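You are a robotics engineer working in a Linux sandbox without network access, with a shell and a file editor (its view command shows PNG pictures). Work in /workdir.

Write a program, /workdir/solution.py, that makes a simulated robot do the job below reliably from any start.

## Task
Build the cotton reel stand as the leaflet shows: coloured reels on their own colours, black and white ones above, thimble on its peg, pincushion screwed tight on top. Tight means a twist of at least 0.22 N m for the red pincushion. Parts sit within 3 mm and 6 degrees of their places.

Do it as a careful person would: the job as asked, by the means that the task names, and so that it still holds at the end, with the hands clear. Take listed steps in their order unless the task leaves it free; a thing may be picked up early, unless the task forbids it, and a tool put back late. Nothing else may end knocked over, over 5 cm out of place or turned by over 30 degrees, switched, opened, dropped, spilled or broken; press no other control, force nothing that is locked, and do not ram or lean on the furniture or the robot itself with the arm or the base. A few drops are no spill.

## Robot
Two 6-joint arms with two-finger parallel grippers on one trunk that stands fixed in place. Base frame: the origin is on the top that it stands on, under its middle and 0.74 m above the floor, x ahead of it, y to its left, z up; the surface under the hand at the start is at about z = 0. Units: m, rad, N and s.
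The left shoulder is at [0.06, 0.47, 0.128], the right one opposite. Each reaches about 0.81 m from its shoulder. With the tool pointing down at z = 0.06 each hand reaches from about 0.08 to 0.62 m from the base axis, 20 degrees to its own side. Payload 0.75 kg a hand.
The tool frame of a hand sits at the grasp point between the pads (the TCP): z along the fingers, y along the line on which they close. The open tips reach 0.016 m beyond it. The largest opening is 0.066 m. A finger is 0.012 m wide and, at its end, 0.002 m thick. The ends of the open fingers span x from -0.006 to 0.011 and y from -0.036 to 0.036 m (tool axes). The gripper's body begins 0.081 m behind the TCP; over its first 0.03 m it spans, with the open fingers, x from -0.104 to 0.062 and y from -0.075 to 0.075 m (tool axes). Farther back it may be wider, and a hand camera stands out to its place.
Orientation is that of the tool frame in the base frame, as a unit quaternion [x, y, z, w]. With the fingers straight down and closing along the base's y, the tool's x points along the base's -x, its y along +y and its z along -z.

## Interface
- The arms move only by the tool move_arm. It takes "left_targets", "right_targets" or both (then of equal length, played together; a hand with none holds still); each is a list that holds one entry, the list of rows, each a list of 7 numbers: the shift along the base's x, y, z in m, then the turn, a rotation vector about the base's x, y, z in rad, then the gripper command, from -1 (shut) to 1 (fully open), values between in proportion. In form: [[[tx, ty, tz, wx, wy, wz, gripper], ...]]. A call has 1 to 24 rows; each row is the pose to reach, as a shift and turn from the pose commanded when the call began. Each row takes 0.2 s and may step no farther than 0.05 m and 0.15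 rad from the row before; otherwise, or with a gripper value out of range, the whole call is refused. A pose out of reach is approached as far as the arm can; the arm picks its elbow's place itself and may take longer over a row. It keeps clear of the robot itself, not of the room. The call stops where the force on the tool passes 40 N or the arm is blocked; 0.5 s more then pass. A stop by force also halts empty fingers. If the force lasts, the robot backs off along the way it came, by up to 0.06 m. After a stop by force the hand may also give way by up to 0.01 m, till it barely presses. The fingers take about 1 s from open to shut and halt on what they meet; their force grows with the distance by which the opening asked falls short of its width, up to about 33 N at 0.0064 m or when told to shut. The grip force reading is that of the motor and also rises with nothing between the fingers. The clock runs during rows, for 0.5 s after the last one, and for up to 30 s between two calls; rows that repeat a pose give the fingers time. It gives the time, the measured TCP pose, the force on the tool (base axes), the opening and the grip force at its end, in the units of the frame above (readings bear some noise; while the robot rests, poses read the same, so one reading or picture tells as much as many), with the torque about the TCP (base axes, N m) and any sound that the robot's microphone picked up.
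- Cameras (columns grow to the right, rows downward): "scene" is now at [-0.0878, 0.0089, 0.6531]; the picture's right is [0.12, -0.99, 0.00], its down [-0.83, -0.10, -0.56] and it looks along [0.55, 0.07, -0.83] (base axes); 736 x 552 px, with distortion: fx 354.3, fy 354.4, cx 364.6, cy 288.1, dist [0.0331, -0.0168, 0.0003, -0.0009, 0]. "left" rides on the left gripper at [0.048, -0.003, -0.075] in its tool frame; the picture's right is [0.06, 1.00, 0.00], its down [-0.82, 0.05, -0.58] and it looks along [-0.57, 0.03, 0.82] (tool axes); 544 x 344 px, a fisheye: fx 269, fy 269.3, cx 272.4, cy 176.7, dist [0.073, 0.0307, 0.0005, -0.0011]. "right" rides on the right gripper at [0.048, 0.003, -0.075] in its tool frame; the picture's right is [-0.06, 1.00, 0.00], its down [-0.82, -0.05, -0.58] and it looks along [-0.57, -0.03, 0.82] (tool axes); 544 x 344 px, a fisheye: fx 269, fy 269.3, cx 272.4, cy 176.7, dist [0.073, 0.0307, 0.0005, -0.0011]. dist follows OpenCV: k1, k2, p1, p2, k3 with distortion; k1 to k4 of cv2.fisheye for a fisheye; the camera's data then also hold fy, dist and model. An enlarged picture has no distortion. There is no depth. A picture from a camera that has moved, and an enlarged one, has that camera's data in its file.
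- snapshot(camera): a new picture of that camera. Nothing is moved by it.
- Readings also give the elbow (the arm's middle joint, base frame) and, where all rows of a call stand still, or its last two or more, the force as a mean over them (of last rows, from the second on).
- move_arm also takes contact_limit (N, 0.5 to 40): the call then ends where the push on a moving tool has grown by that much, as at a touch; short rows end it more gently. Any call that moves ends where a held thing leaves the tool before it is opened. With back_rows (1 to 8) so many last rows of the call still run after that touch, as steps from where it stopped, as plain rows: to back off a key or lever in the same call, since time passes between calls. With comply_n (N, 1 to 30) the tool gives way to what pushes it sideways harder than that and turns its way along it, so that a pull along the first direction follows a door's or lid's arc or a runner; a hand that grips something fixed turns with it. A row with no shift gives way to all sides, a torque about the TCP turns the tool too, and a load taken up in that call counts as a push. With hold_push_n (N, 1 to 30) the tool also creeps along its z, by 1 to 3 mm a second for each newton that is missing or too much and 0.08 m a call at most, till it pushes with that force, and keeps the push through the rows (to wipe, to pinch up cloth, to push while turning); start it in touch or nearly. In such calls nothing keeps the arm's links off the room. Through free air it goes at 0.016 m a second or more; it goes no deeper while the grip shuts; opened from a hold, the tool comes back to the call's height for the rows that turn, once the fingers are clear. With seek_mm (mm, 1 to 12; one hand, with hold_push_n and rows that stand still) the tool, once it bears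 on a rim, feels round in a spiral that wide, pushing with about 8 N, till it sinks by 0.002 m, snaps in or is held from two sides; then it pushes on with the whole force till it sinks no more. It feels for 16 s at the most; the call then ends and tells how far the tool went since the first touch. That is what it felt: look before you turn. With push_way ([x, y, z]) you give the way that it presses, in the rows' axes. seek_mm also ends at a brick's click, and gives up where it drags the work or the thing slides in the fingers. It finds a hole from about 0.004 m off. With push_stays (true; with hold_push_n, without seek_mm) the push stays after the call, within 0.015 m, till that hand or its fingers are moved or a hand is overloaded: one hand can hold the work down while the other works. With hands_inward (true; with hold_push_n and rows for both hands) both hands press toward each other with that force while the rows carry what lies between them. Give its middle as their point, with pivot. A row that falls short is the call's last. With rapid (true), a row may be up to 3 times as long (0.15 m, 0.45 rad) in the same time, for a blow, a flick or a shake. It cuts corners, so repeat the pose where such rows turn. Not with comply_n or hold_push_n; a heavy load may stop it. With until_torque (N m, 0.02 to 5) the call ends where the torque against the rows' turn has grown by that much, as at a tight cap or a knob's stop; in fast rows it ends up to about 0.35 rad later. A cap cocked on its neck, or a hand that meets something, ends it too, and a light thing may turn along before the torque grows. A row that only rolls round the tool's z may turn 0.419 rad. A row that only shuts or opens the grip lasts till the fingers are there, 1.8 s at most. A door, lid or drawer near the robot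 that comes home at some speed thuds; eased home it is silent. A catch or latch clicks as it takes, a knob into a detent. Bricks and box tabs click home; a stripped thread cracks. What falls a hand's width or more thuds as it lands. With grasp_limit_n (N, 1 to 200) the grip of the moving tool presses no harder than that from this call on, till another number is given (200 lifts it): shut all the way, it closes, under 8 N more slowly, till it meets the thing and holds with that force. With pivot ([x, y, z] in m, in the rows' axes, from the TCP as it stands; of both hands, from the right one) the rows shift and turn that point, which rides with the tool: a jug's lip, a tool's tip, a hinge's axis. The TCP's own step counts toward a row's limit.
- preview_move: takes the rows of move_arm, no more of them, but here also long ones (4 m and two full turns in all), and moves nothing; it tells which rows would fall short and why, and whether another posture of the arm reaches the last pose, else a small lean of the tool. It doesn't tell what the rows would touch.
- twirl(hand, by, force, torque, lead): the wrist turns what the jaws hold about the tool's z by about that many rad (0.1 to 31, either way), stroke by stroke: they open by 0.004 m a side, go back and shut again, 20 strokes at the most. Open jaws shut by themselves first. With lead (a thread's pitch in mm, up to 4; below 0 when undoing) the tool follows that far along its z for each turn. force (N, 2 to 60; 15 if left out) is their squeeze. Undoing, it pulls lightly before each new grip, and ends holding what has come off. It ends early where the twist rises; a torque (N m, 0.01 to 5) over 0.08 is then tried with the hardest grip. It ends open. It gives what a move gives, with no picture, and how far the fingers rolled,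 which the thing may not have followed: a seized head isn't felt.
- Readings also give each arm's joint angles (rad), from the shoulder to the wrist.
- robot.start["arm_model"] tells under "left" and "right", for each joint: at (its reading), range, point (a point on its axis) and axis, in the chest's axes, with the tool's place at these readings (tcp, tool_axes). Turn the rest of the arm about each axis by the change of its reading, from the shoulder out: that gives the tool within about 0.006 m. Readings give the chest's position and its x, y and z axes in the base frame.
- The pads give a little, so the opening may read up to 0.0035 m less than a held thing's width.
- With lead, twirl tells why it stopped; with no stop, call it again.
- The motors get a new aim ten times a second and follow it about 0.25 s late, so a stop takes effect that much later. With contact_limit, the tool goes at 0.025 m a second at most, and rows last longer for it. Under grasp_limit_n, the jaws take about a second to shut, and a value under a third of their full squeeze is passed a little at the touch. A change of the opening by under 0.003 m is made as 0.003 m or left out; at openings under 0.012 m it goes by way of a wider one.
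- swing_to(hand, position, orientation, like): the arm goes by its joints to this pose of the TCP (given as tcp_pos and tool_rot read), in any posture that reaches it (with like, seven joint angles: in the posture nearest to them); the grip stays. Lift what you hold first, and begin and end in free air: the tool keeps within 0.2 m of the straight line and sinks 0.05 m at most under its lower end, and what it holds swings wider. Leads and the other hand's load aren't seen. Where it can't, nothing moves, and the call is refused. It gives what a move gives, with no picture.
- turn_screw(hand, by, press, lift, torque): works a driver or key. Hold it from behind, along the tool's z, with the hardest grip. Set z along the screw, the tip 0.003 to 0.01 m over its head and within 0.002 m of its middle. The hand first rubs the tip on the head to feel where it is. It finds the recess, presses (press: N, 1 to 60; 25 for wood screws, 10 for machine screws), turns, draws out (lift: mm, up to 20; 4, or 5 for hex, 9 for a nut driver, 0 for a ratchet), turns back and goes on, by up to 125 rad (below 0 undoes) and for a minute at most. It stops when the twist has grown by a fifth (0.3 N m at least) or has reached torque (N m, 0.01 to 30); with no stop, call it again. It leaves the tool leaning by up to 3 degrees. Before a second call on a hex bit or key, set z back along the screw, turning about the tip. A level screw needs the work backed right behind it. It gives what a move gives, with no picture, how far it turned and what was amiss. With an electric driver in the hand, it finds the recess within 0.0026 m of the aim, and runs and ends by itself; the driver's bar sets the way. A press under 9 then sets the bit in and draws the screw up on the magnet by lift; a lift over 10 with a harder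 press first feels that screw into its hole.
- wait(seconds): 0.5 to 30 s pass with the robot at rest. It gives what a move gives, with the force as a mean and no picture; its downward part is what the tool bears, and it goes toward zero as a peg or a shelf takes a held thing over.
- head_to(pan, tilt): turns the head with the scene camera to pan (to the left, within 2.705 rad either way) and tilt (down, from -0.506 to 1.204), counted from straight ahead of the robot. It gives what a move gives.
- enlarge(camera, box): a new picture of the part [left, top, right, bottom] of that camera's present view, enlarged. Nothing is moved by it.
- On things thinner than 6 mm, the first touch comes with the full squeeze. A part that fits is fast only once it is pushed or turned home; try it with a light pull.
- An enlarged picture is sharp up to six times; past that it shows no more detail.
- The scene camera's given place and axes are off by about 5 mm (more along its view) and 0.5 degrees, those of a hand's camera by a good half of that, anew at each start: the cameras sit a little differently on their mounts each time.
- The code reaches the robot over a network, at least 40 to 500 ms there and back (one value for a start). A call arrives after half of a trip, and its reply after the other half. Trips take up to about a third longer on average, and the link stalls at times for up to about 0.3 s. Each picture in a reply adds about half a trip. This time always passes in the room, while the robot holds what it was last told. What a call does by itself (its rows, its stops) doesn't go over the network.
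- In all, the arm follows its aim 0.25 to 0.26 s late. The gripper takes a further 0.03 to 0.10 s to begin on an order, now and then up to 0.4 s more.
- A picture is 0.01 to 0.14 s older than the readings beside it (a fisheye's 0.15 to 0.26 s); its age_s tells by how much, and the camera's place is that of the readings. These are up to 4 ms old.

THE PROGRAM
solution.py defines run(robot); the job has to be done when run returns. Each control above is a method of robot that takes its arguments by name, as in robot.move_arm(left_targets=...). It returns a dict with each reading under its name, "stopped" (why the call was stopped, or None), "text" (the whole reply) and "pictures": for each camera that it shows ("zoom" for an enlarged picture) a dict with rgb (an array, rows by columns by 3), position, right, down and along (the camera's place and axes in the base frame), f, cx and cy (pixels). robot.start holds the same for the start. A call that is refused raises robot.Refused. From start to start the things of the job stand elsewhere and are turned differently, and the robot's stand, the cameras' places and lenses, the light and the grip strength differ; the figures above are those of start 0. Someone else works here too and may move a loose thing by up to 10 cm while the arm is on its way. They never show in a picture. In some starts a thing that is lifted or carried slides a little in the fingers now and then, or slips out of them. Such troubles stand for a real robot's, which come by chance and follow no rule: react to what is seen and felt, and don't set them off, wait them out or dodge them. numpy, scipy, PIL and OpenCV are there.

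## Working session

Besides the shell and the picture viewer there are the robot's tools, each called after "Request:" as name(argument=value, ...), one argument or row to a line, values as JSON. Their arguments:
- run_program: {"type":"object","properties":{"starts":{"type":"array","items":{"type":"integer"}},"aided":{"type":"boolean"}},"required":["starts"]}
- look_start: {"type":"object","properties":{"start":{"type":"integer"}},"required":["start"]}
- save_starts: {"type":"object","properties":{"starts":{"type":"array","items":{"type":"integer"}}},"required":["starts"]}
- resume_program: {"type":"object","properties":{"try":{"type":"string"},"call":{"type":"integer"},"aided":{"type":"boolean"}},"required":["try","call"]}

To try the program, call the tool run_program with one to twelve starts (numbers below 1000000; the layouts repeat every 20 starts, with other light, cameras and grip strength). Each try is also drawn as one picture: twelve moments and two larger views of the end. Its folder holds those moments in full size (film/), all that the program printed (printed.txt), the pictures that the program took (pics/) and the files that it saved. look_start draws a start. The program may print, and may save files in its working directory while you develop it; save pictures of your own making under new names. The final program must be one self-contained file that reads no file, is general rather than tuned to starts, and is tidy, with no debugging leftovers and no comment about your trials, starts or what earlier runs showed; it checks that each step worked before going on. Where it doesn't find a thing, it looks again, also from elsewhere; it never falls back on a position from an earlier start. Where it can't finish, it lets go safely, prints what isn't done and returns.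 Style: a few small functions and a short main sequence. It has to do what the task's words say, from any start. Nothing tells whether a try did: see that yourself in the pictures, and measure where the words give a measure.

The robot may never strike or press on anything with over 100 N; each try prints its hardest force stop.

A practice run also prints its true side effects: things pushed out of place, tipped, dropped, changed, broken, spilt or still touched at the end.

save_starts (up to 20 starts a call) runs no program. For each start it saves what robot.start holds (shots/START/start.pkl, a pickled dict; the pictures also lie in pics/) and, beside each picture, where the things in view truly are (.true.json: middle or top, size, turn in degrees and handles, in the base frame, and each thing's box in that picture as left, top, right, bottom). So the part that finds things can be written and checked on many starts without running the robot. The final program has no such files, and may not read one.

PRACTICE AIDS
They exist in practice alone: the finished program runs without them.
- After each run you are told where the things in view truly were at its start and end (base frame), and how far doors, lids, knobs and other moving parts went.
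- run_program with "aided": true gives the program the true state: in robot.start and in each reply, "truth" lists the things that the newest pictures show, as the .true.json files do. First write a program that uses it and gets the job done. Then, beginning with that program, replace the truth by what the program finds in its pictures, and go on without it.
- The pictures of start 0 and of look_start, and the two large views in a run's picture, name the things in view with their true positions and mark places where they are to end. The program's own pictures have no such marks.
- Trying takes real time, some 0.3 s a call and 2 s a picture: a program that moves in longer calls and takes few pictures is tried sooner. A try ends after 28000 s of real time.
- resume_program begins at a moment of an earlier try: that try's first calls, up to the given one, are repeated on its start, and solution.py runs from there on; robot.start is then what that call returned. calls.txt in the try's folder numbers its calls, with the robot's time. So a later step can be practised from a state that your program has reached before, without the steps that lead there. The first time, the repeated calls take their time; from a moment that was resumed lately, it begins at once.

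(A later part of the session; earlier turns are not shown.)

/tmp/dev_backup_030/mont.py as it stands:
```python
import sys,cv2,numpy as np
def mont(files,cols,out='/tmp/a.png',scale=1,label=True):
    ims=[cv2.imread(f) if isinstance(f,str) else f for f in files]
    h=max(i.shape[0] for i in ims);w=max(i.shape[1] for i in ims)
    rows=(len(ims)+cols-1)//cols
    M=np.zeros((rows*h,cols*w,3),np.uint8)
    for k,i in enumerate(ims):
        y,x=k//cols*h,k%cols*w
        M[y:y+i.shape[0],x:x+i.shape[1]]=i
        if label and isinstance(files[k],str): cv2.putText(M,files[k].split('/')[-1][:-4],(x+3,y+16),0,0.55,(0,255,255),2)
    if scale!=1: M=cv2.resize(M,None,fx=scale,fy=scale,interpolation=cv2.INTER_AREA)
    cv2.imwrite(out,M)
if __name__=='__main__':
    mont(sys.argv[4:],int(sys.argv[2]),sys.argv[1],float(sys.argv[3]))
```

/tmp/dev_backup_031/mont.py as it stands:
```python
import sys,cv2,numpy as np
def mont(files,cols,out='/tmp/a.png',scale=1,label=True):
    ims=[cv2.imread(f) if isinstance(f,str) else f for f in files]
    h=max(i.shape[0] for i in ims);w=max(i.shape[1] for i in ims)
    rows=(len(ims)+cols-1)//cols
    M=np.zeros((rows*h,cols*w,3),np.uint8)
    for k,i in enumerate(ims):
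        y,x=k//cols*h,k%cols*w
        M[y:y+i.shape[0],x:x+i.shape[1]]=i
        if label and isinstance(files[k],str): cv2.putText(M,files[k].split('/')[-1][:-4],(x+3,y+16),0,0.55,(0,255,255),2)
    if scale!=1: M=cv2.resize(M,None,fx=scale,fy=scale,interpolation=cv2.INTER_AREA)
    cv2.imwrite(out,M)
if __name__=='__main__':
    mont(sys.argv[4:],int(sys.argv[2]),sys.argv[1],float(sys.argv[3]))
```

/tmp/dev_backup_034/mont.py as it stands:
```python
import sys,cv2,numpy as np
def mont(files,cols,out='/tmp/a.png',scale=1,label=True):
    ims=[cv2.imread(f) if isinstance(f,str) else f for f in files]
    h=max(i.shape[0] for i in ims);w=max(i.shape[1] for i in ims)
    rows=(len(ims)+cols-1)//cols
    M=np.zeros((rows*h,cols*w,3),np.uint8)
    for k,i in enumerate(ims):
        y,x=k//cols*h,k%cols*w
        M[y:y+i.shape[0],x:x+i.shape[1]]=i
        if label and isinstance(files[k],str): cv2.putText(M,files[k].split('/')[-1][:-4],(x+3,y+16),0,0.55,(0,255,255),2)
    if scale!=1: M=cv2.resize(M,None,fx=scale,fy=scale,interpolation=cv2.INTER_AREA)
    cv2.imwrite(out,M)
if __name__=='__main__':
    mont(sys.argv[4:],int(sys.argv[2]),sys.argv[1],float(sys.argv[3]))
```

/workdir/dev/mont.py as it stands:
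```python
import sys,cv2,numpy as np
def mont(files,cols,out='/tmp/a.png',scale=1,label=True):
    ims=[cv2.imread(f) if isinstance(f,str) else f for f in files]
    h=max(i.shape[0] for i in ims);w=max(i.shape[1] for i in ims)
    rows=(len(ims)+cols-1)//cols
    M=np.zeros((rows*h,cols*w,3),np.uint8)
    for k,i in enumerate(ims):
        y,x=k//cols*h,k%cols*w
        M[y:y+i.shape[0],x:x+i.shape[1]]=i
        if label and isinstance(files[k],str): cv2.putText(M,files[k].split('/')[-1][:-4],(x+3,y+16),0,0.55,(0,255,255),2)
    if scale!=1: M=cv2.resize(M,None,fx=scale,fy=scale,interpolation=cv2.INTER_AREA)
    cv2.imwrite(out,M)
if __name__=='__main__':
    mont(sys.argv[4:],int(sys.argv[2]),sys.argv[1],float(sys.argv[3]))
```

Request:
run_program(
  starts=[90,91,92,93,94,95,96,97,98,99],
)

```text
start 90: the program ran to its end; ended at 1077 s after 625 calls; force stops 0; side effects: none; picture: runs/035_start90/film.png
truly, at the start (base frame, m): reel stand foot middle [0.306, -0.1, 0.087], turned -90.0 degrees; red cotton reel middle [0.292, 0.071, 0.021], turned -29.0 degrees; orange cotton reel middle [0.394, -0.531, 0.021], turned 97.0 degrees; yellow cotton reel middle [0.087, 0.095, 0.021], turned 31.0 degrees; green cotton reel middle [0.44, 0.042, 0.021], turned -71.0 degrees; teal cotton reel middle [0.336, -0.307, 0.021], turned -122.0 degrees; blue cotton reel middle [0.469, -0.048, 0.021], turned 176.0 degrees; purple cotton reel middle [0.294, 0.16, 0.021], turned -78.0 degrees; pink cotton reel middle [0.556, 0.17, 0.021], turned 117.0 degrees; white cotton reel middle [0.452, -0.338, 0.021], turned -116.0 degrees; black cotton reel middle [0.296, 0.329, 0.021], turned -172.0 degrees; white cotton reel middle [0.474, 0.128,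 0.021], turned -121.0 degrees; black cotton reel middle [0.513, 0.285, 0.021], turned -111.0 degrees; silver thimble middle [0.382, 0.294, 0.012], turned 160.0 degrees; long turned pillar middle [0.466, -0.222, 0.034], turned 103.0 degrees; round tier middle [0.251, -0.439, 0.02], turned 5.0 degrees
truly, at the end (base frame, m): reel stand foot middle [0.306, -0.1, 0.087], turned -90.0 degrees; red cotton reel middle [0.25, -0.1, 0.043], turned -30.0 degrees; orange cotton reel middle [0.272, -0.152, 0.043], turned 170.0 degrees; yellow cotton reel middle [0.324, -0.174, 0.043], turned -144.0 degrees; green cotton reel middle [0.377, -0.153, 0.043], turned -88.0 degrees; teal cotton reel middle [0.399, -0.099, 0.043], turned -42.0 degrees; blue cotton reel middle [0.378, -0.047, 0.043], turned 156.0 degrees; purple cotton reel middle [0.325, -0.025, 0.043], turned -96.0 degrees; pink cotton reel middle [0.273, -0.046, 0.043], turned 85.0 degrees; white cotton reel middle [0.353, -0.075, 0.121], turned -73.0 degrees; black cotton reel middle [0.301, -0.072, 0.121], turned 153.0 degrees; white cotton reel middle [0.298, -0.125, 0.121], turned -166.0 degrees; black cotton reel middle [0.35, -0.127, 0.121], turned -154.0 degrees; silver thimble middle [0.205, -0.099, 0.034], turned 117.0 degrees; long turned pillar middle [0.325, -0.099, 0.056], turned 131.0 degrees; round tier middle [0.325, -0.1, 0.11], turned 87.0 degrees
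Setback: the right arm was stopped: stopped in row 7 (right hand): the held thing left the tool; the commanded pose is now the measured one.
The stand is built and the pincushion is tight.

start 91: the program ran to its end; ended at 692 s after 405 calls; force stops 0; side effects: none; picture: runs/035_start91/film.png
truly, at the start (base frame, m): reel stand foot middle [0.296, -0.093, 0.087], turned -98.0 degrees; red cotton reel middle [0.306, 0.066, 0.021], turned 163.0 degrees; orange cotton reel middle [0.221, -0.359, 0.021], turned 99.0 degrees; yellow cotton reel middle [0.446, 0.101, 0.021], turned -120.0 degrees; green cotton reel middle [0.156, 0.129, 0.021], turned 177.0 degrees; teal cotton reel middle [0.389, -0.447, 0.021], turned 82.0 degrees; blue cotton reel middle [0.422, 0.166, 0.021], turned 22.0 degrees; purple cotton reel middle [0.476, -0.028, 0.021], turned 49.0 degrees; pink cotton reel middle [0.116, 0.214, 0.021], turned -64.0 degrees; white cotton reel middle [0.104, -0.08, 0.021], turned -76.0 degrees; black cotton reel middle [0.195, 0.06, 0.021], turned 12.0 degrees; white cotton reel middle [0.491, 0.161, 0.021], turned -126.0 degrees; black cotton reel middle [0.269, 0.188, 0.021], turned 31.0 degrees; silver thimble middle [0.46, -0.202, 0.012], turned 88.0 degrees; long turned pillar middle [0.457, -0.417, 0.034], turned 149.0 degrees; round tier middle [0.262, -0.485, 0.02], turned 87.0 degrees
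truly, at the end (base frame, m): reel stand foot middle [0.296, -0.093, 0.087], turned -98.0 degrees; red cotton reel middle [0.306, 0.066, 0.021], turned 163.0 degrees; orange cotton reel middle [0.221, -0.359, 0.021], turned 99.0 degrees; yellow cotton reel middle [0.446, 0.101, 0.021], turned -120.0 degrees; green cotton reel middle [0.156, 0.129, 0.021], turned 177.0 degrees; teal cotton reel middle [0.389, -0.447, 0.021], turned 82.0 degrees; blue cotton reel middle [0.422, 0.166, 0.021], turned 22.0 degrees; purple cotton reel middle [0.476, -0.028, 0.021], turned 49.0 degrees; pink cotton reel middle [0.116, 0.214, 0.021], turned -64.0 degrees; white cotton reel middle [0.104, -0.077, 0.021], turned -76.0 degrees; black cotton reel middle [0.195, 0.06, 0.021], turned 12.0 degrees; white cotton reel middle [0.491, 0.161, 0.021], turned -126.0 degrees; black cotton reel middle [0.269, 0.188, 0.021], turned 31.0 degrees; silver thimble middle [0.14, -0.022, 0.01], turned 170.0 degrees; long turned pillar middle [0.457, -0.417, 0.034], turned 149.0 degrees; round tier middle [0.262, -0.485, 0.02], turned 87.0 degrees
Setback: the thimble is held askew.
Setback: there is no room to put the thimble down.
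Setback: the thimble did not stay.
Setback: the thimble is held askew.
Setback: there is no room to put the thimble down.
Setback: the thimble did not stay.
Setback: the thimble did not stay.
Setback: the thimble is held askew.
Setback: the thimble did not stay.
Not done: thimble, long pillar, yellow reel, green reel, teal reel, blue reel, purple reel, pink reel, red reel, orange reel, tier, short pillar, black reel, white reel, black reel, white reel, washer, pincushion, tightening the pincushion

start 92: the program ran to its end; ended at 948 s after 560 calls; force stops 0; side effects: none; picture: runs/035_start92/film.png
truly, at the start (base frame, m): reel stand foot middle [0.359, -0.05, 0.087], turned -91.0 degrees; red cotton reel middle [0.193, -0.031, 0.021], turned 106.0 degrees; orange cotton reel middle [0.217, -0.324, 0.021], turned 169.0 degrees; yellow cotton reel middle [0.128, -0.053, 0.021], turned -11.0 degrees; green cotton reel middle [0.449, 0.298, 0.021], turned -85.0 degrees; teal cotton reel middle [0.343, 0.106, 0.021], turned 51.0 degrees; blue cotton reel middle [0.519, 0.166, 0.021], turned -61.0 degrees; purple cotton reel middle [0.411, 0.085, 0.021], turned 176.0 degrees; pink cotton reel middle [0.249, 0.202, 0.021], turned -166.0 degrees; white cotton reel middle [0.502, -0.296, 0.021], turned 8.0 degrees; black cotton reel middle [0.124, 0.084, 0.021], turned 155.0 degrees; white cotton reel middle [0.333, 0.206, 0.021], turned -31.0 degrees; black cotton reel middle [0.507, 0.111, 0.021], turned 10.0 degrees; silver thimble middle [0.239, 0.132, 0.012], turned -67.0 degrees; long turned pillar middle [0.478, -0.191, 0.034], turned -129.0 degrees; round tier middle [0.37, -0.259, 0.02], turned 174.0 degrees
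truly, at the end (base frame, m): reel stand foot middle [0.359, -0.05, 0.087], turned -91.0 degrees; red cotton reel middle [0.304, -0.05, 0.043], turned 95.0 degrees; orange cotton reel middle [0.325, -0.102, 0.043], turned -177.0 degrees; yellow cotton reel middle [0.377, -0.124, 0.043], turned -40.0 degrees; green cotton reel middle [0.43, -0.104, 0.043], turned -157.0 degrees; teal cotton reel middle [0.452, -0.052, 0.043], turned 102.0 degrees; blue cotton reel middle [0.431, 0.003, 0.043], turned -93.0 degrees; purple cotton reel middle [0.379, 0.025, 0.043], turned 155.0 degrees; pink cotton reel middle [0.326, 0.004, 0.043], turned -168.0 degrees; white cotton reel middle [0.351, -0.075, 0.121], turned 52.0 degrees; black cotton reel middle [0.404, -0.078, 0.121], turned 174.0 degrees; white cotton reel middle [0.406, -0.024, 0.121], turned -79.0 degrees; black cotton reel middle [0.354, -0.022, 0.121], turned -7.0 degrees; silver thimble middle [0.259, -0.048, 0.034], turned -81.0 degrees; long turned pillar middle [0.379, -0.05, 0.056], turned -98.0 degrees; round tier middle [0.378, -0.05, 0.11], turned -93.0 degrees
The stand is built and the pincushion is tight.

start 93: the program ran to its end; ended at 926 s after 571 calls; force stops 0; side effects: none; picture: runs/035_start93/film.png
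truly, at the start (base frame, m): reel stand foot middle [0.218, -0.122, 0.087], turned 93.0 degrees; red cotton reel middle [0.25, 0.317, 0.021], turned 88.0 degrees; orange cotton reel middle [0.25, -0.305, 0.021], turned 14.0 degrees; yellow cotton reel middle [0.453, 0.177, 0.021], turned -140.0 degrees; green cotton reel middle [0.326, 0.19, 0.021], turned 141.0 degrees; teal cotton reel middle [0.143, -0.283, 0.021], turned -67.0 degrees; blue cotton reel middle [0.109, 0.187, 0.021], turned -46.0 degrees; purple cotton reel middle [0.213, 0.179, 0.021], turned 178.0 degrees; pink cotton reel middle [0.402, 0.003, 0.021], turned -163.0 degrees; white cotton reel middle [0.417, -0.276, 0.021], turned -146.0 degrees; black cotton reel middle [0.355, 0.276, 0.021], turned 83.0 degrees; white cotton reel middle [0.465, 0.1, 0.021], turned 5.0 degrees; black cotton reel middle [0.163, 0.101, 0.021], turned -111.0 degrees; silver thimble middle [0.511, 0.19, 0.012], turned -38.0 degrees; long turned pillar middle [0.511, -0.41, 0.034], turned 119.0 degrees; round tier middle [0.32, -0.443, 0.02], turned -134.0 degrees
truly, at the end (base frame, m): reel stand foot middle [0.215, -0.123, 0.087], turned 94.0 degrees; red cotton reel middle [0.27, -0.119, 0.043], turned 33.0 degrees; orange cotton reel middle [0.245, -0.069, 0.043], turned 123.0 degrees; yellow cotton reel middle [0.19, -0.05, 0.043], turned -178.0 degrees; green cotton reel middle [0.14, -0.077, 0.043], turned 112.0 degrees; teal cotton reel middle [0.122, -0.131, 0.043], turned -63.0 degrees; blue cotton reel middle [0.147, -0.181, 0.043], turned -57.0 degrees; purple cotton reel middle [0.201, -0.199, 0.043], turned 169.0 degrees; pink cotton reel middle [0.252, -0.174, 0.043], turned -158.0 degrees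; white cotton reel middle [0.17, -0.15, 0.121], turned -104.0 degrees; black cotton reel middle [0.222, -0.152, 0.121], turned 111.0 degrees; white cotton reel middle [0.223, -0.098, 0.121], turned -56.0 degrees; black cotton reel middle [0.169, -0.098, 0.121], turned -108.0 degrees; silver thimble middle [0.316, -0.117, 0.034], turned -91.0 degrees; long turned pillar middle [0.196, -0.124, 0.056], turned 169.0 degrees; round tier middle [0.196, -0.125, 0.11], turned -90.0 degrees
The stand is built and the pincushion is tight.

start 94: the program ran to its end; ended at 1018 s after 555 calls; force stops 0; side effects: none; picture: runs/035_start94/film.png
truly, at the start (base frame, m): reel stand foot middle [0.306, -0.1, 0.087], turned -90.0 degrees; red cotton reel middle [0.205, 0.053, 0.021], turned -65.0 degrees; orange cotton reel middle [0.131, -0.035, 0.021], turned -90.0 degrees; yellow cotton reel middle [0.221, 0.254, 0.021], turned -113.0 degrees; green cotton reel middle [0.435, 0.053, 0.021], turned 52.0 degrees; teal cotton reel middle [0.35, -0.261, 0.021], turned 106.0 degrees; blue cotton reel middle [0.339, 0.073, 0.021], turned -41.0 degrees; purple cotton reel middle [0.469, -0.005, 0.021], turned 12.0 degrees; pink cotton reel middle [0.433, 0.292, 0.021], turned 169.0 degrees; white cotton reel middle [0.471, -0.114, 0.021], turned 51.0 degrees; black cotton reel middle [0.247, 0.189, 0.021], turned -152.0 degrees; white cotton reel middle [0.545, 0.175, 0.021], turned 86.0 degrees; black cotton reel middle [0.255, 0.12, 0.021], turned -123.0 degrees; silver thimble middle [0.409, 0.149, 0.012], turned -90.0 degrees; long turned pillar middle [0.454, -0.317, 0.034], turned 34.0 degrees; round tier middle [0.325, -0.377, 0.02], turned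 -169.0 degrees
truly, at the end (base frame, m): reel stand foot middle [0.306, -0.1, 0.087], turned -90.0 degrees; red cotton reel middle [0.251, -0.1, 0.043], turned -81.0 degrees; orange cotton reel middle [0.272, -0.152, 0.043], turned -106.0 degrees; yellow cotton reel middle [0.325, -0.174, 0.043], turned -127.0 degrees; green cotton reel middle [0.377, -0.152, 0.043], turned 38.0 degrees; teal cotton reel middle [0.399, -0.101, 0.043], turned 179.0 degrees; blue cotton reel middle [0.377, -0.047, 0.043], turned -42.0 degrees; purple cotton reel middle [0.325, -0.025, 0.043], turned -3.0 degrees; pink cotton reel middle [0.272, -0.047, 0.043], turned 138.0 degrees; white cotton reel middle [0.298, -0.126, 0.121], turned 79.0 degrees; black cotton reel middle [0.299, -0.072, 0.121], turned -152.0 degrees; white cotton reel middle [0.352, -0.073, 0.121], turned 8.0 degrees; black cotton reel middle [0.352, -0.127, 0.121], turned -79.0 degrees; silver thimble middle [0.205, -0.1, 0.034], turned -121.0 degrees; long turned pillar middle [0.325, -0.1, 0.056], turned 79.0 degrees; round tier middle [0.325, -0.099, 0.11], turned -91.0 degrees
Setback: the yellow reel was not gripped.
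The stand is built and the pincushion is tight.

start 95: the program ran to its end; ended at 1059 s after 561 calls; force stops 0; side effects: none; picture: runs/035_start95/film.png
truly, at the start (base frame, m): reel stand foot middle [0.308, -0.126, 0.087], turned -84.0 degrees; red cotton reel middle [0.366, 0.154, 0.021], turned 125.0 degrees; orange cotton reel middle [0.385, -0.278, 0.021], turned -179.0 degrees; yellow cotton reel middle [0.426, 0.062, 0.021], turned -80.0 degrees; green cotton reel middle [0.424, 0.261, 0.021], turned 70.0 degrees; teal cotton reel middle [0.25, -0.513, 0.021], turned -16.0 degrees; blue cotton reel middle [0.475, -0.187, 0.021], turned -59.0 degrees; purple cotton reel middle [0.515, 0.234, 0.021], turned -165.0 degrees; pink cotton reel middle [0.307, 0.115, 0.021], turned -28.0 degrees; white cotton reel middle [0.555, -0.355, 0.021], turned -99.0 degrees; black cotton reel middle [0.091, -0.028, 0.021], turned 28.0 degrees; white cotton reel middle [0.168, 0.123, 0.021], turned -139.0 degrees; black cotton reel middle [0.145, 0.18, 0.021], turned -89.0 degrees; silver thimble middle [0.471, -0.068, 0.012], turned -52.0 degrees; long turned pillar middle [0.353, -0.393, 0.034], turned 30.0 degrees; round tier middle [0.217, -0.357, 0.02], turned 1.0 degrees
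truly, at the end (base frame, m): reel stand foot middle [0.308, -0.126, 0.087], turned -84.0 degrees; red cotton reel middle [0.254, -0.133, 0.043], turned 109.0 degrees; orange cotton reel middle [0.281, -0.183, 0.043], turned -161.0 degrees; yellow cotton reel middle [0.335, -0.199, 0.043], turned -91.0 degrees; green cotton reel middle [0.384, -0.172, 0.043], turned 46.0 degrees; teal cotton reel middle [0.4, -0.117, 0.043], turned 36.0 degrees; blue cotton reel middle [0.373, -0.067, 0.043], turned -26.0 degrees; purple cotton reel middle [0.319, -0.051, 0.043], turned 170.0 degrees; pink cotton reel middle [0.27, -0.077, 0.043], turned -35.0 degrees; white cotton reel middle [0.305, -0.153, 0.121], turned -58.0 degrees; black cotton reel middle [0.357, -0.148, 0.121], turned 3.0 degrees; white cotton reel middle [0.351, -0.095, 0.121], turned 44.0 degrees; black cotton reel middle [0.299, -0.1, 0.121], turned 168.0 degrees; silver thimble middle [0.208, -0.136, 0.034], turned -35.0 degrees; long turned pillar middle [0.328, -0.124, 0.056], turned 65.0 degrees; round tier middle [0.328, -0.124, 0.11], turned 96.0 degrees
The stand is built and the pincushion is tight.

start 96: the program ran to its end; ended at 1088 s after 596 calls; force stops 0; side effects: none; picture: runs/035_start96/film.png
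truly, at the start (base frame, m): reel stand foot middle [0.339, -0.057, 0.087], turned -87.0 degrees; red cotton reel middle [0.535, 0.177, 0.021], turned 90.0 degrees; orange cotton reel middle [0.498, -0.404, 0.021], turned -63.0 degrees; yellow cotton reel middle [0.36, 0.23, 0.021], turned -112.0 degrees; green cotton reel middle [0.584, 0.266, 0.021], turned 51.0 degrees; teal cotton reel middle [0.37, -0.232, 0.021], turned 19.0 degrees; blue cotton reel middle [0.118, 0.001, 0.021], turned 107.0 degrees; purple cotton reel middle [0.13, 0.172, 0.021], turned 119.0 degrees; pink cotton reel middle [0.358, 0.176, 0.021], turned 97.0 degrees; white cotton reel middle [0.166, -0.154, 0.021], turned 61.0 degrees; black cotton reel middle [0.282, 0.374, 0.021], turned 164.0 degrees; white cotton reel middle [0.459, 0.158, 0.021], turned -66.0 degrees; black cotton reel middle [0.516, -0.032, 0.021], turned 102.0 degrees; silver thimble middle [0.513, -0.188, 0.012], turned -32.0 degrees; long turned pillar middle [0.515, 0.024, 0.034], turned 152.0 degrees; round tier middle [0.242, -0.33, 0.02], turned 144.0 degrees
truly, at the end (base frame, m): reel stand foot middle [0.34, -0.057, 0.087], turned -87.0 degrees; red cotton reel middle [0.285, -0.061, 0.043], turned 44.0 degrees; orange cotton reel middle [0.309, -0.112, 0.043], turned 0.0 degrees; yellow cotton reel middle [0.364, -0.129, 0.043], turned 179.0 degrees; green cotton reel middle [0.414, -0.106, 0.043], turned -40.0 degrees; teal cotton reel middle [0.433, -0.053, 0.043], turned 97.0 degrees; blue cotton reel middle [0.408, -0.001, 0.043], turned 124.0 degrees; purple cotton reel middle [0.355, 0.018, 0.043], turned 136.0 degrees; pink cotton reel middle [0.304, -0.006, 0.043], turned 86.0 degrees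; white cotton reel middle [0.336, -0.084, 0.121], turned 38.0 degrees; black cotton reel middle [0.332, -0.032, 0.121], turned 123.0 degrees; white cotton reel middle [0.384, -0.028, 0.121], turned -124.0 degrees; black cotton reel middle [0.387, -0.081, 0.121], turned 165.0 degrees; silver thimble middle [0.239, -0.062, 0.034], turned 1.0 degrees; long turned pillar middle [0.359, -0.057, 0.056], turned 140.0 degrees; round tier middle [0.359, -0.056, 0.11], turned -176.0 degrees
Setback: the green reel is not where it was.
The stand is built and the pincushion is tight.

start 97: the program ran to its end; ended at 987 s after 552 calls; force stops 0; side effects: none; picture: runs/035_start97/film.png
truly, at the start (base frame, m): reel stand foot middle [0.304, -0.037, 0.087], turned -99.0 degrees; red cotton reel middle [0.103, 0.09, 0.021], turned -58.0 degrees; orange cotton reel middle [0.36, -0.197, 0.021], turned -176.0 degrees; yellow cotton reel middle [0.136, 0.235, 0.021], turned -116.0 degrees; green cotton reel middle [0.453, 0.139, 0.021], turned 168.0 degrees; teal cotton reel middle [0.244, -0.237, 0.021], turned 37.0 degrees; blue cotton reel middle [0.241, 0.331, 0.021], turned 50.0 degrees; purple cotton reel middle [0.518, 0.214, 0.021], turned -75.0 degrees; pink cotton reel middle [0.502, 0.279, 0.021], turned 17.0 degrees; white cotton reel middle [0.505, -0.009, 0.021], turned -10.0 degrees; black cotton reel middle [0.245, 0.201, 0.021], turned -163.0 degrees; white cotton reel middle [0.306, 0.393, 0.021], turned -81.0 degrees; black cotton reel middle [0.403, 0.343, 0.021], turned -137.0 degrees; silver thimble middle [0.513, 0.075, 0.012], turned -11.0 degrees; long turned pillar middle [0.551, -0.345, 0.034], turned -5.0 degrees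; round tier middle [0.307, -0.403, 0.02], turned -123.0 degrees
truly, at the end (base frame, m): reel stand foot middle [0.304, -0.036, 0.087], turned -99.0 degrees; red cotton reel middle [0.25, -0.029, 0.043], turned -96.0 degrees; orange cotton reel middle [0.264, -0.084, 0.043], turned -166.0 degrees; yellow cotton reel middle [0.312, -0.112, 0.043], turned -147.0 degrees; green cotton reel middle [0.366, -0.098, 0.043], turned -97.0 degrees; teal cotton reel middle [0.396, -0.051, 0.043], turned 94.0 degrees; blue cotton reel middle [0.383, 0.005, 0.043], turned 28.0 degrees; purple cotton reel middle [0.334, 0.035, 0.043], turned -91.0 degrees; pink cotton reel middle [0.279, 0.021, 0.043], turned -28.0 degrees; white cotton reel middle [0.294, -0.061, 0.121], turned -4.0 degrees; black cotton reel middle [0.347, -0.068, 0.121], turned -123.0 degrees; white cotton reel middle [0.353, -0.016, 0.121], turned 175.0 degrees; black cotton reel middle [0.302, -0.009, 0.121], turned 172.0 degrees; silver thimble middle [0.206, -0.021, 0.034], turned -34.0 degrees; long turned pillar middle [0.324, -0.039, 0.056], turned 29.0 degrees; round tier middle [0.324, -0.039, 0.11], turned -8.0 degrees
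The stand is built and the pincushion is tight.

start 98: the program ran to its end; ended at 2830 s after 868 calls; force stops 0; side effects: none; picture: runs/035_start98/film.png
truly, at the start (base frame, m): reel stand foot middle [0.363, -0.066, 0.087], turned 91.0 degrees; red cotton reel middle [0.311, 0.131, 0.021], turned 93.0 degrees; orange cotton reel middle [0.199, -0.124, 0.021], turned 173.0 degrees; yellow cotton reel middle [0.292, 0.076, 0.021], turned -54.0 degrees; green cotton reel middle [0.437, 0.093, 0.021], turned 34.0 degrees; teal cotton reel middle [0.222, -0.245, 0.021], turned -162.0 degrees; blue cotton reel middle [0.259, 0.163, 0.021], turned 23.0 degrees; purple cotton reel middle [0.507, 0.138, 0.021], turned -153.0 degrees; pink cotton reel middle [0.572, 0.226, 0.021], turned -104.0 degrees; white cotton reel middle [0.49, -0.384, 0.021], turned 159.0 degrees; black cotton reel middle [0.116, -0.005, 0.021], turned 177.0 degrees; white cotton reel middle [0.534, 0.035, 0.021], turned -72.0 degrees; black cotton reel middle [0.177, 0.132, 0.021], turned 118.0 degrees; silver thimble middle [0.25, 0.372, 0.012], turned 154.0 degrees; long turned pillar middle [0.092, -0.255, 0.034], turned -128.0 degrees; round tier middle [0.353, -0.275, 0.02], turned -21.0 degrees
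truly, at the end (base frame, m): reel stand foot middle [0.363, -0.066, 0.087], turned 91.0 degrees; red cotton reel middle [0.417, -0.066, 0.043], turned 109.0 degrees; orange cotton reel middle [0.394, -0.013, 0.043], turned -166.0 degrees; yellow cotton reel middle [0.342, 0.008, 0.043], turned -38.0 degrees; green cotton reel middle [0.29, -0.015, 0.043], turned 16.0 degrees; teal cotton reel middle [0.27, -0.069, 0.043], turned -158.0 degrees; blue cotton reel middle [0.292, -0.121, 0.043], turned 25.0 degrees; purple cotton reel middle [0.344, -0.141, 0.043], turned -152.0 degrees; pink cotton reel middle [0.397, -0.118, 0.043], turned -157.0 degrees; white cotton reel middle [0.321, -0.096, 0.121], turned -149.0 degrees; black cotton reel middle [0.373, -0.09, 0.121], turned -150.0 degrees; white cotton reel middle [0.367, -0.037, 0.121], turned -127.0 degrees; black cotton reel middle [0.313, -0.044, 0.121], turned 139.0 degrees; silver thimble middle [0.464, -0.065, 0.034], turned -83.0 degrees; long turned pillar middle [0.344, -0.067, 0.056], turned -153.0 degrees; round tier middle [0.343, -0.067, 0.11], turned 7.0 degrees
Setback: the purple reel is not where it was.
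Setback: the right arm was stopped: stopped in row 8 (right hand): the held thing left the tool; the commanded pose is now the measured one.
Setback: the pincushion cannot be brought to its place.
Setback: the pincushion cannot be brought to its place.
Setback: the pincushion cannot be brought to its place.
Setback: the pincushion cannot be brought to its place.
Setback: the pincushion cannot be brought to its place.
Setback: the pincushion cannot be brought to its place.
Setback: the pincushion cannot be brought to its place.
Not done: pincushion, tightening the pincushion

start 99: the program ran to its end; ended at 953 s after 579 calls; force stops 0; side effects: none; picture: runs/035_start99/film.png
truly, at the start (base frame, m): reel stand foot middle [0.259, 0.074, 0.087], turned -88.0 degrees; red cotton reel middle [0.049, 0.138, 0.021], turned 72.0 degrees; orange cotton reel middle [0.092, -0.023, 0.021], turned -34.0 degrees; yellow cotton reel middle [0.415, 0.22, 0.021], turned -161.0 degrees; green cotton reel middle [0.414, 0.114, 0.021], turned -96.0 degrees; teal cotton reel middle [0.415, -0.227, 0.021], turned 175.0 degrees; blue cotton reel middle [0.424, -0.03, 0.021], turned -74.0 degrees; purple cotton reel middle [0.232, 0.327, 0.021], turned 156.0 degrees; pink cotton reel middle [0.251, 0.423, 0.021], turned -89.0 degrees; white cotton reel middle [0.368, -0.2, 0.021], turned 90.0 degrees; black cotton reel middle [0.078, 0.227, 0.021], turned 116.0 degrees; white cotton reel middle [0.203, 0.255, 0.021], turned 94.0 degrees; black cotton reel middle [0.311, 0.291, 0.021], turned -42.0 degrees; silver thimble middle [0.15, 0.25, 0.012], turned 87.0 degrees; long turned pillar middle [0.397, -0.33, 0.034], turned 159.0 degrees; round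 tier middle [0.007, -0.162, 0.02], turned 82.0 degrees
truly, at the end (base frame, m): reel stand foot middle [0.258, 0.075, 0.087], turned -88.0 degrees; red cotton reel middle [0.204, 0.073, 0.043], turned 90.0 degrees; orange cotton reel middle [0.226, 0.021, 0.043], turned 131.0 degrees; yellow cotton reel middle [0.278, 0.002, 0.043], turned -115.0 degrees; green cotton reel middle [0.332, 0.025, 0.043], turned 162.0 degrees; teal cotton reel middle [0.351, 0.077, 0.043], turned -163.0 degrees; blue cotton reel middle [0.328, 0.13, 0.043], turned -71.0 degrees; purple cotton reel middle [0.274, 0.149, 0.043], turned 149.0 degrees; pink cotton reel middle [0.223, 0.127, 0.043], turned -146.0 degrees; white cotton reel middle [0.252, 0.047, 0.121], turned 109.0 degrees; black cotton reel middle [0.306, 0.051, 0.121], turned 15.0 degrees; white cotton reel middle [0.303, 0.104, 0.121], turned 36.0 degrees; black cotton reel middle [0.249, 0.101, 0.121], turned -67.0 degrees; silver thimble middle [0.158, 0.072, 0.034], turned 91.0 degrees; round tier middle [0.277, 0.076, 0.11], turned 94.0 degrees; short turned pillar middle [0.277, 0.075, 0.134], turned 160.0 degrees
Setback: the left arm was stopped: stopped in row 6 (left hand): the held thing left the tool; the commanded pose is now the measured one.
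The stand is built and the pincushion is tight.
```

```bash
cd /workdir && ls runs/035_start91 runs/035_start91/pics | head -120 | tr '\n' ' ' | cut -c1-2500; echo; head -c 1500 runs/035_start91/calls.txt
```

```text
runs/035_start91: calls.txt film film.png pics printed.txt solution.py  runs/035_start91/pics: 000_left.json 000_left.png 000_right.json 000_right.png 000_scene.json 000_scene.png 002_scene.json 002_scene.png 008_zoom.json 008_zoom.png 009_zoom.json 009_zoom.png 010_zoom.json 010_zoom.png 011_zoom.json 011_zoom.png 012_zoom.json 012_zoom.png 013_zoom.json 013_zoom.png 014_zoom.json 014_zoom.png 015_zoom.json 015_zoom.png 016_zoom.json 016_zoom.png 017_zoom.json 017_zoom.png 018_zoom.json 018_zoom.png 019_zoom.json 019_zoom.png 020_zoom.json 020_zoom.png 022_zoom.json 022_zoom.png 023_zoom.json 023_zoom.png 024_zoom.json 024_zoom.png 025_zoom.json 025_zoom.png 026_zoom.json 026_zoom.png 027_zoom.json 027_zoom.png 028_zoom.json 028_zoom.png 029_zoom.json 029_zoom.png 030_zoom.json 030_zoom.png 031_zoom.json 031_zoom.png 032_zoom.json 032_zoom.png 035_left.json 035_left.png 037_left.json 037_left.png 040_left.json 040_left.png 042_left.json 042_left.png 045_left.json 045_left.png 049_right.json 049_right.png 052_right.json 052_right.png 054_right.json 054_right.png 057_right.json 057_right.png 059_right.json 059_right.png 062_right.json 062_right.png 064_right.json 064_right.png 067_right.json 067_right.png 069_right.json 069_right.png 081_zoom.json 081_zoom.png 082_right.json 082_right.png 092_right.json 092_right.png 096_zoom.json 096_zoom.png 097_right.json 097_right.png 102_zoom.json 102_zoom.png 103_zoom.json 103_zoom.png 104_zoom.json 104_zoom.png 105_zoom.json 105_zoom.png 106_zoom.json 106_zoom.png 108_zoom.json 108_zoom.png 109_zoom.json 109_zoom.png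 110_zoom.json 110_zoom.png 111_zoom.json 

1 1.3 s head_to
2 1.6 s snapshot
3 2.7 s swing_to
4 5.3 s move_arm
5 6.3 s swing_to
6 9.5 s move_arm
7 9.8 s enlarge
8 10.2 s enlarge
9 10.6 s enlarge
10 11.0 s enlarge
11 11.4 s enlarge
12 11.8 s enlarge
13 12.2 s enlarge
14 12.6 s enlarge
15 13.0 s enlarge
16 13.4 s enlarge
17 13.8 s enlarge
18 14.2 s enlarge
19 15.1 s enlarge
20 15.5 s enlarge
21 15.9 s enlarge
22 16.4 s enlarge
23 16.8 s enlarge
24 17.2 s enlarge
25 17.6 s enlarge
26 18.0 s enlarge
27 18.4 s enlarge
28 18.8 s enlarge
29 19.2 s enlarge
30 19.6 s enlarge
31 28.2 s move_arm
32 28.5 s snapshot
33 31.6 s move_arm
34 31.9 s snapshot
35 35.0 s move_arm
36 35.3 s snapshot
37 38.3 s move_arm
38 38.6 s snapshot
39 41.6 s move_arm
40 41.9 s snapshot
41 46.7 s move_arm
42 50.4 s move_arm
43 50.6 s snapshot
44 54.1 s move_arm
45 54.4 s snapshot
46 57.5 s move_arm
47 57.7 s snapshot
48 60.8 s move_arm
49 61.0 s snapshot
50 64.1 s move_arm
51 64.3 s snapshot
52 67.4 s move_arm
53 67.7 s snapshot
54 71.1 s move_arm
55 71.3 s snapshot
56 74.0 s move_arm
57 74.2 s snapshot
58 77.7 s move_arm
59 78.0 s snapshot
60 80.2 s move_arm
61 81.8 s move_arm
62 83.3 s move_arm
63 84.5 s move_arm
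64 86.1 s move_arm
65 88.3 s move_arm
66 91.8 s move_arm
67 94.0 s move_arm
68 94.2 s enlarge
69 94.8 s snapshot
70 96.6 s move_arm
71 97.8 s move_arm
72 99.0 s move_arm
73 100.2 s move_arm
74 101.3 s move_arm
75 103.7 s move_arm
76 105.7 s move_arm
77 106.0 s snapshot
78 109.3 s move_arm
79 111.4 s move_arm
80 111.6 s enlarge
81 112.2 s snap
```

View /workdir/runs/035_start91/film.png

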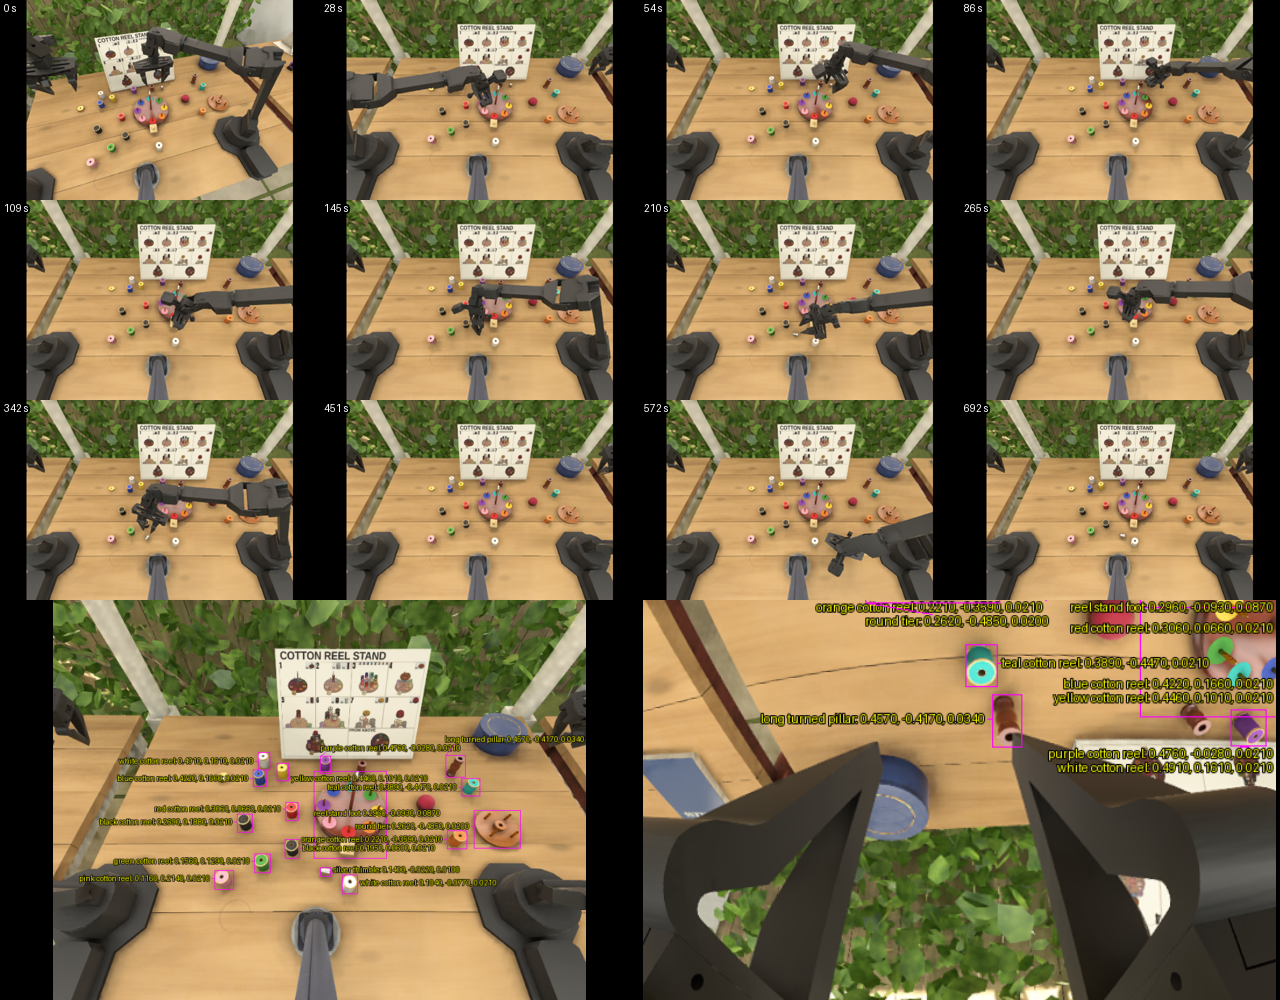

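View /workdir/runs/035_start98/film.png

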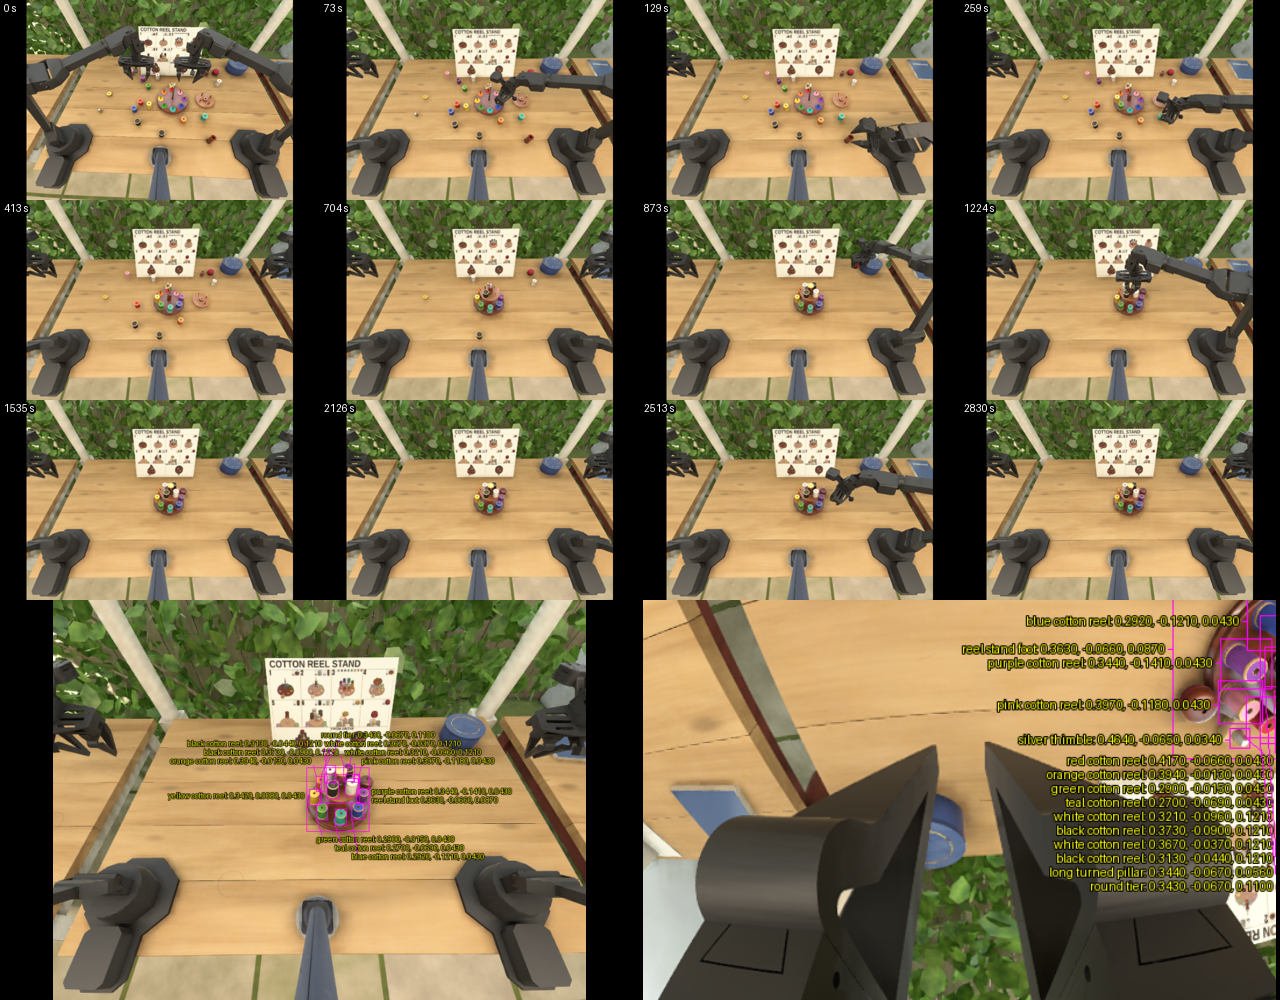

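```bash
cd /workdir/runs/035_start91/pics && ls *_right.png *_left.png | sort | tr '\n' ' '; echo; F=$(ls *_right.png *_left.png | sort | awk -F_ '$1>=69' | head -20); python3 ../../../dev/mont.py /tmp/a.png 4 0.9 $F
```

```text
000_left.png 000_right.png 035_left.png 037_left.png 040_left.png 042_left.png 045_left.png 049_right.png 052_right.png 054_right.png 057_right.png 059_right.png 062_right.png 064_right.png 067_right.png 069_right.png 082_right.png 092_right.png 097_right.png 119_right.png 124_right.png 128_right.png 138_right.png 155_right.png 168_right.png 189_right.png 192_right.png 197_right.png 208_right.png 227_right.png 237_right.png 244_right.png 246_right.png 260_right.png 264_right.png 271_right.png 279_right.png 284_right.png 303_right.png 322_right.png 329_right.png 346_right.png 355_right.png 364_right.png 382_right.png 392_right.png 412_right.png 422_right.png 
```

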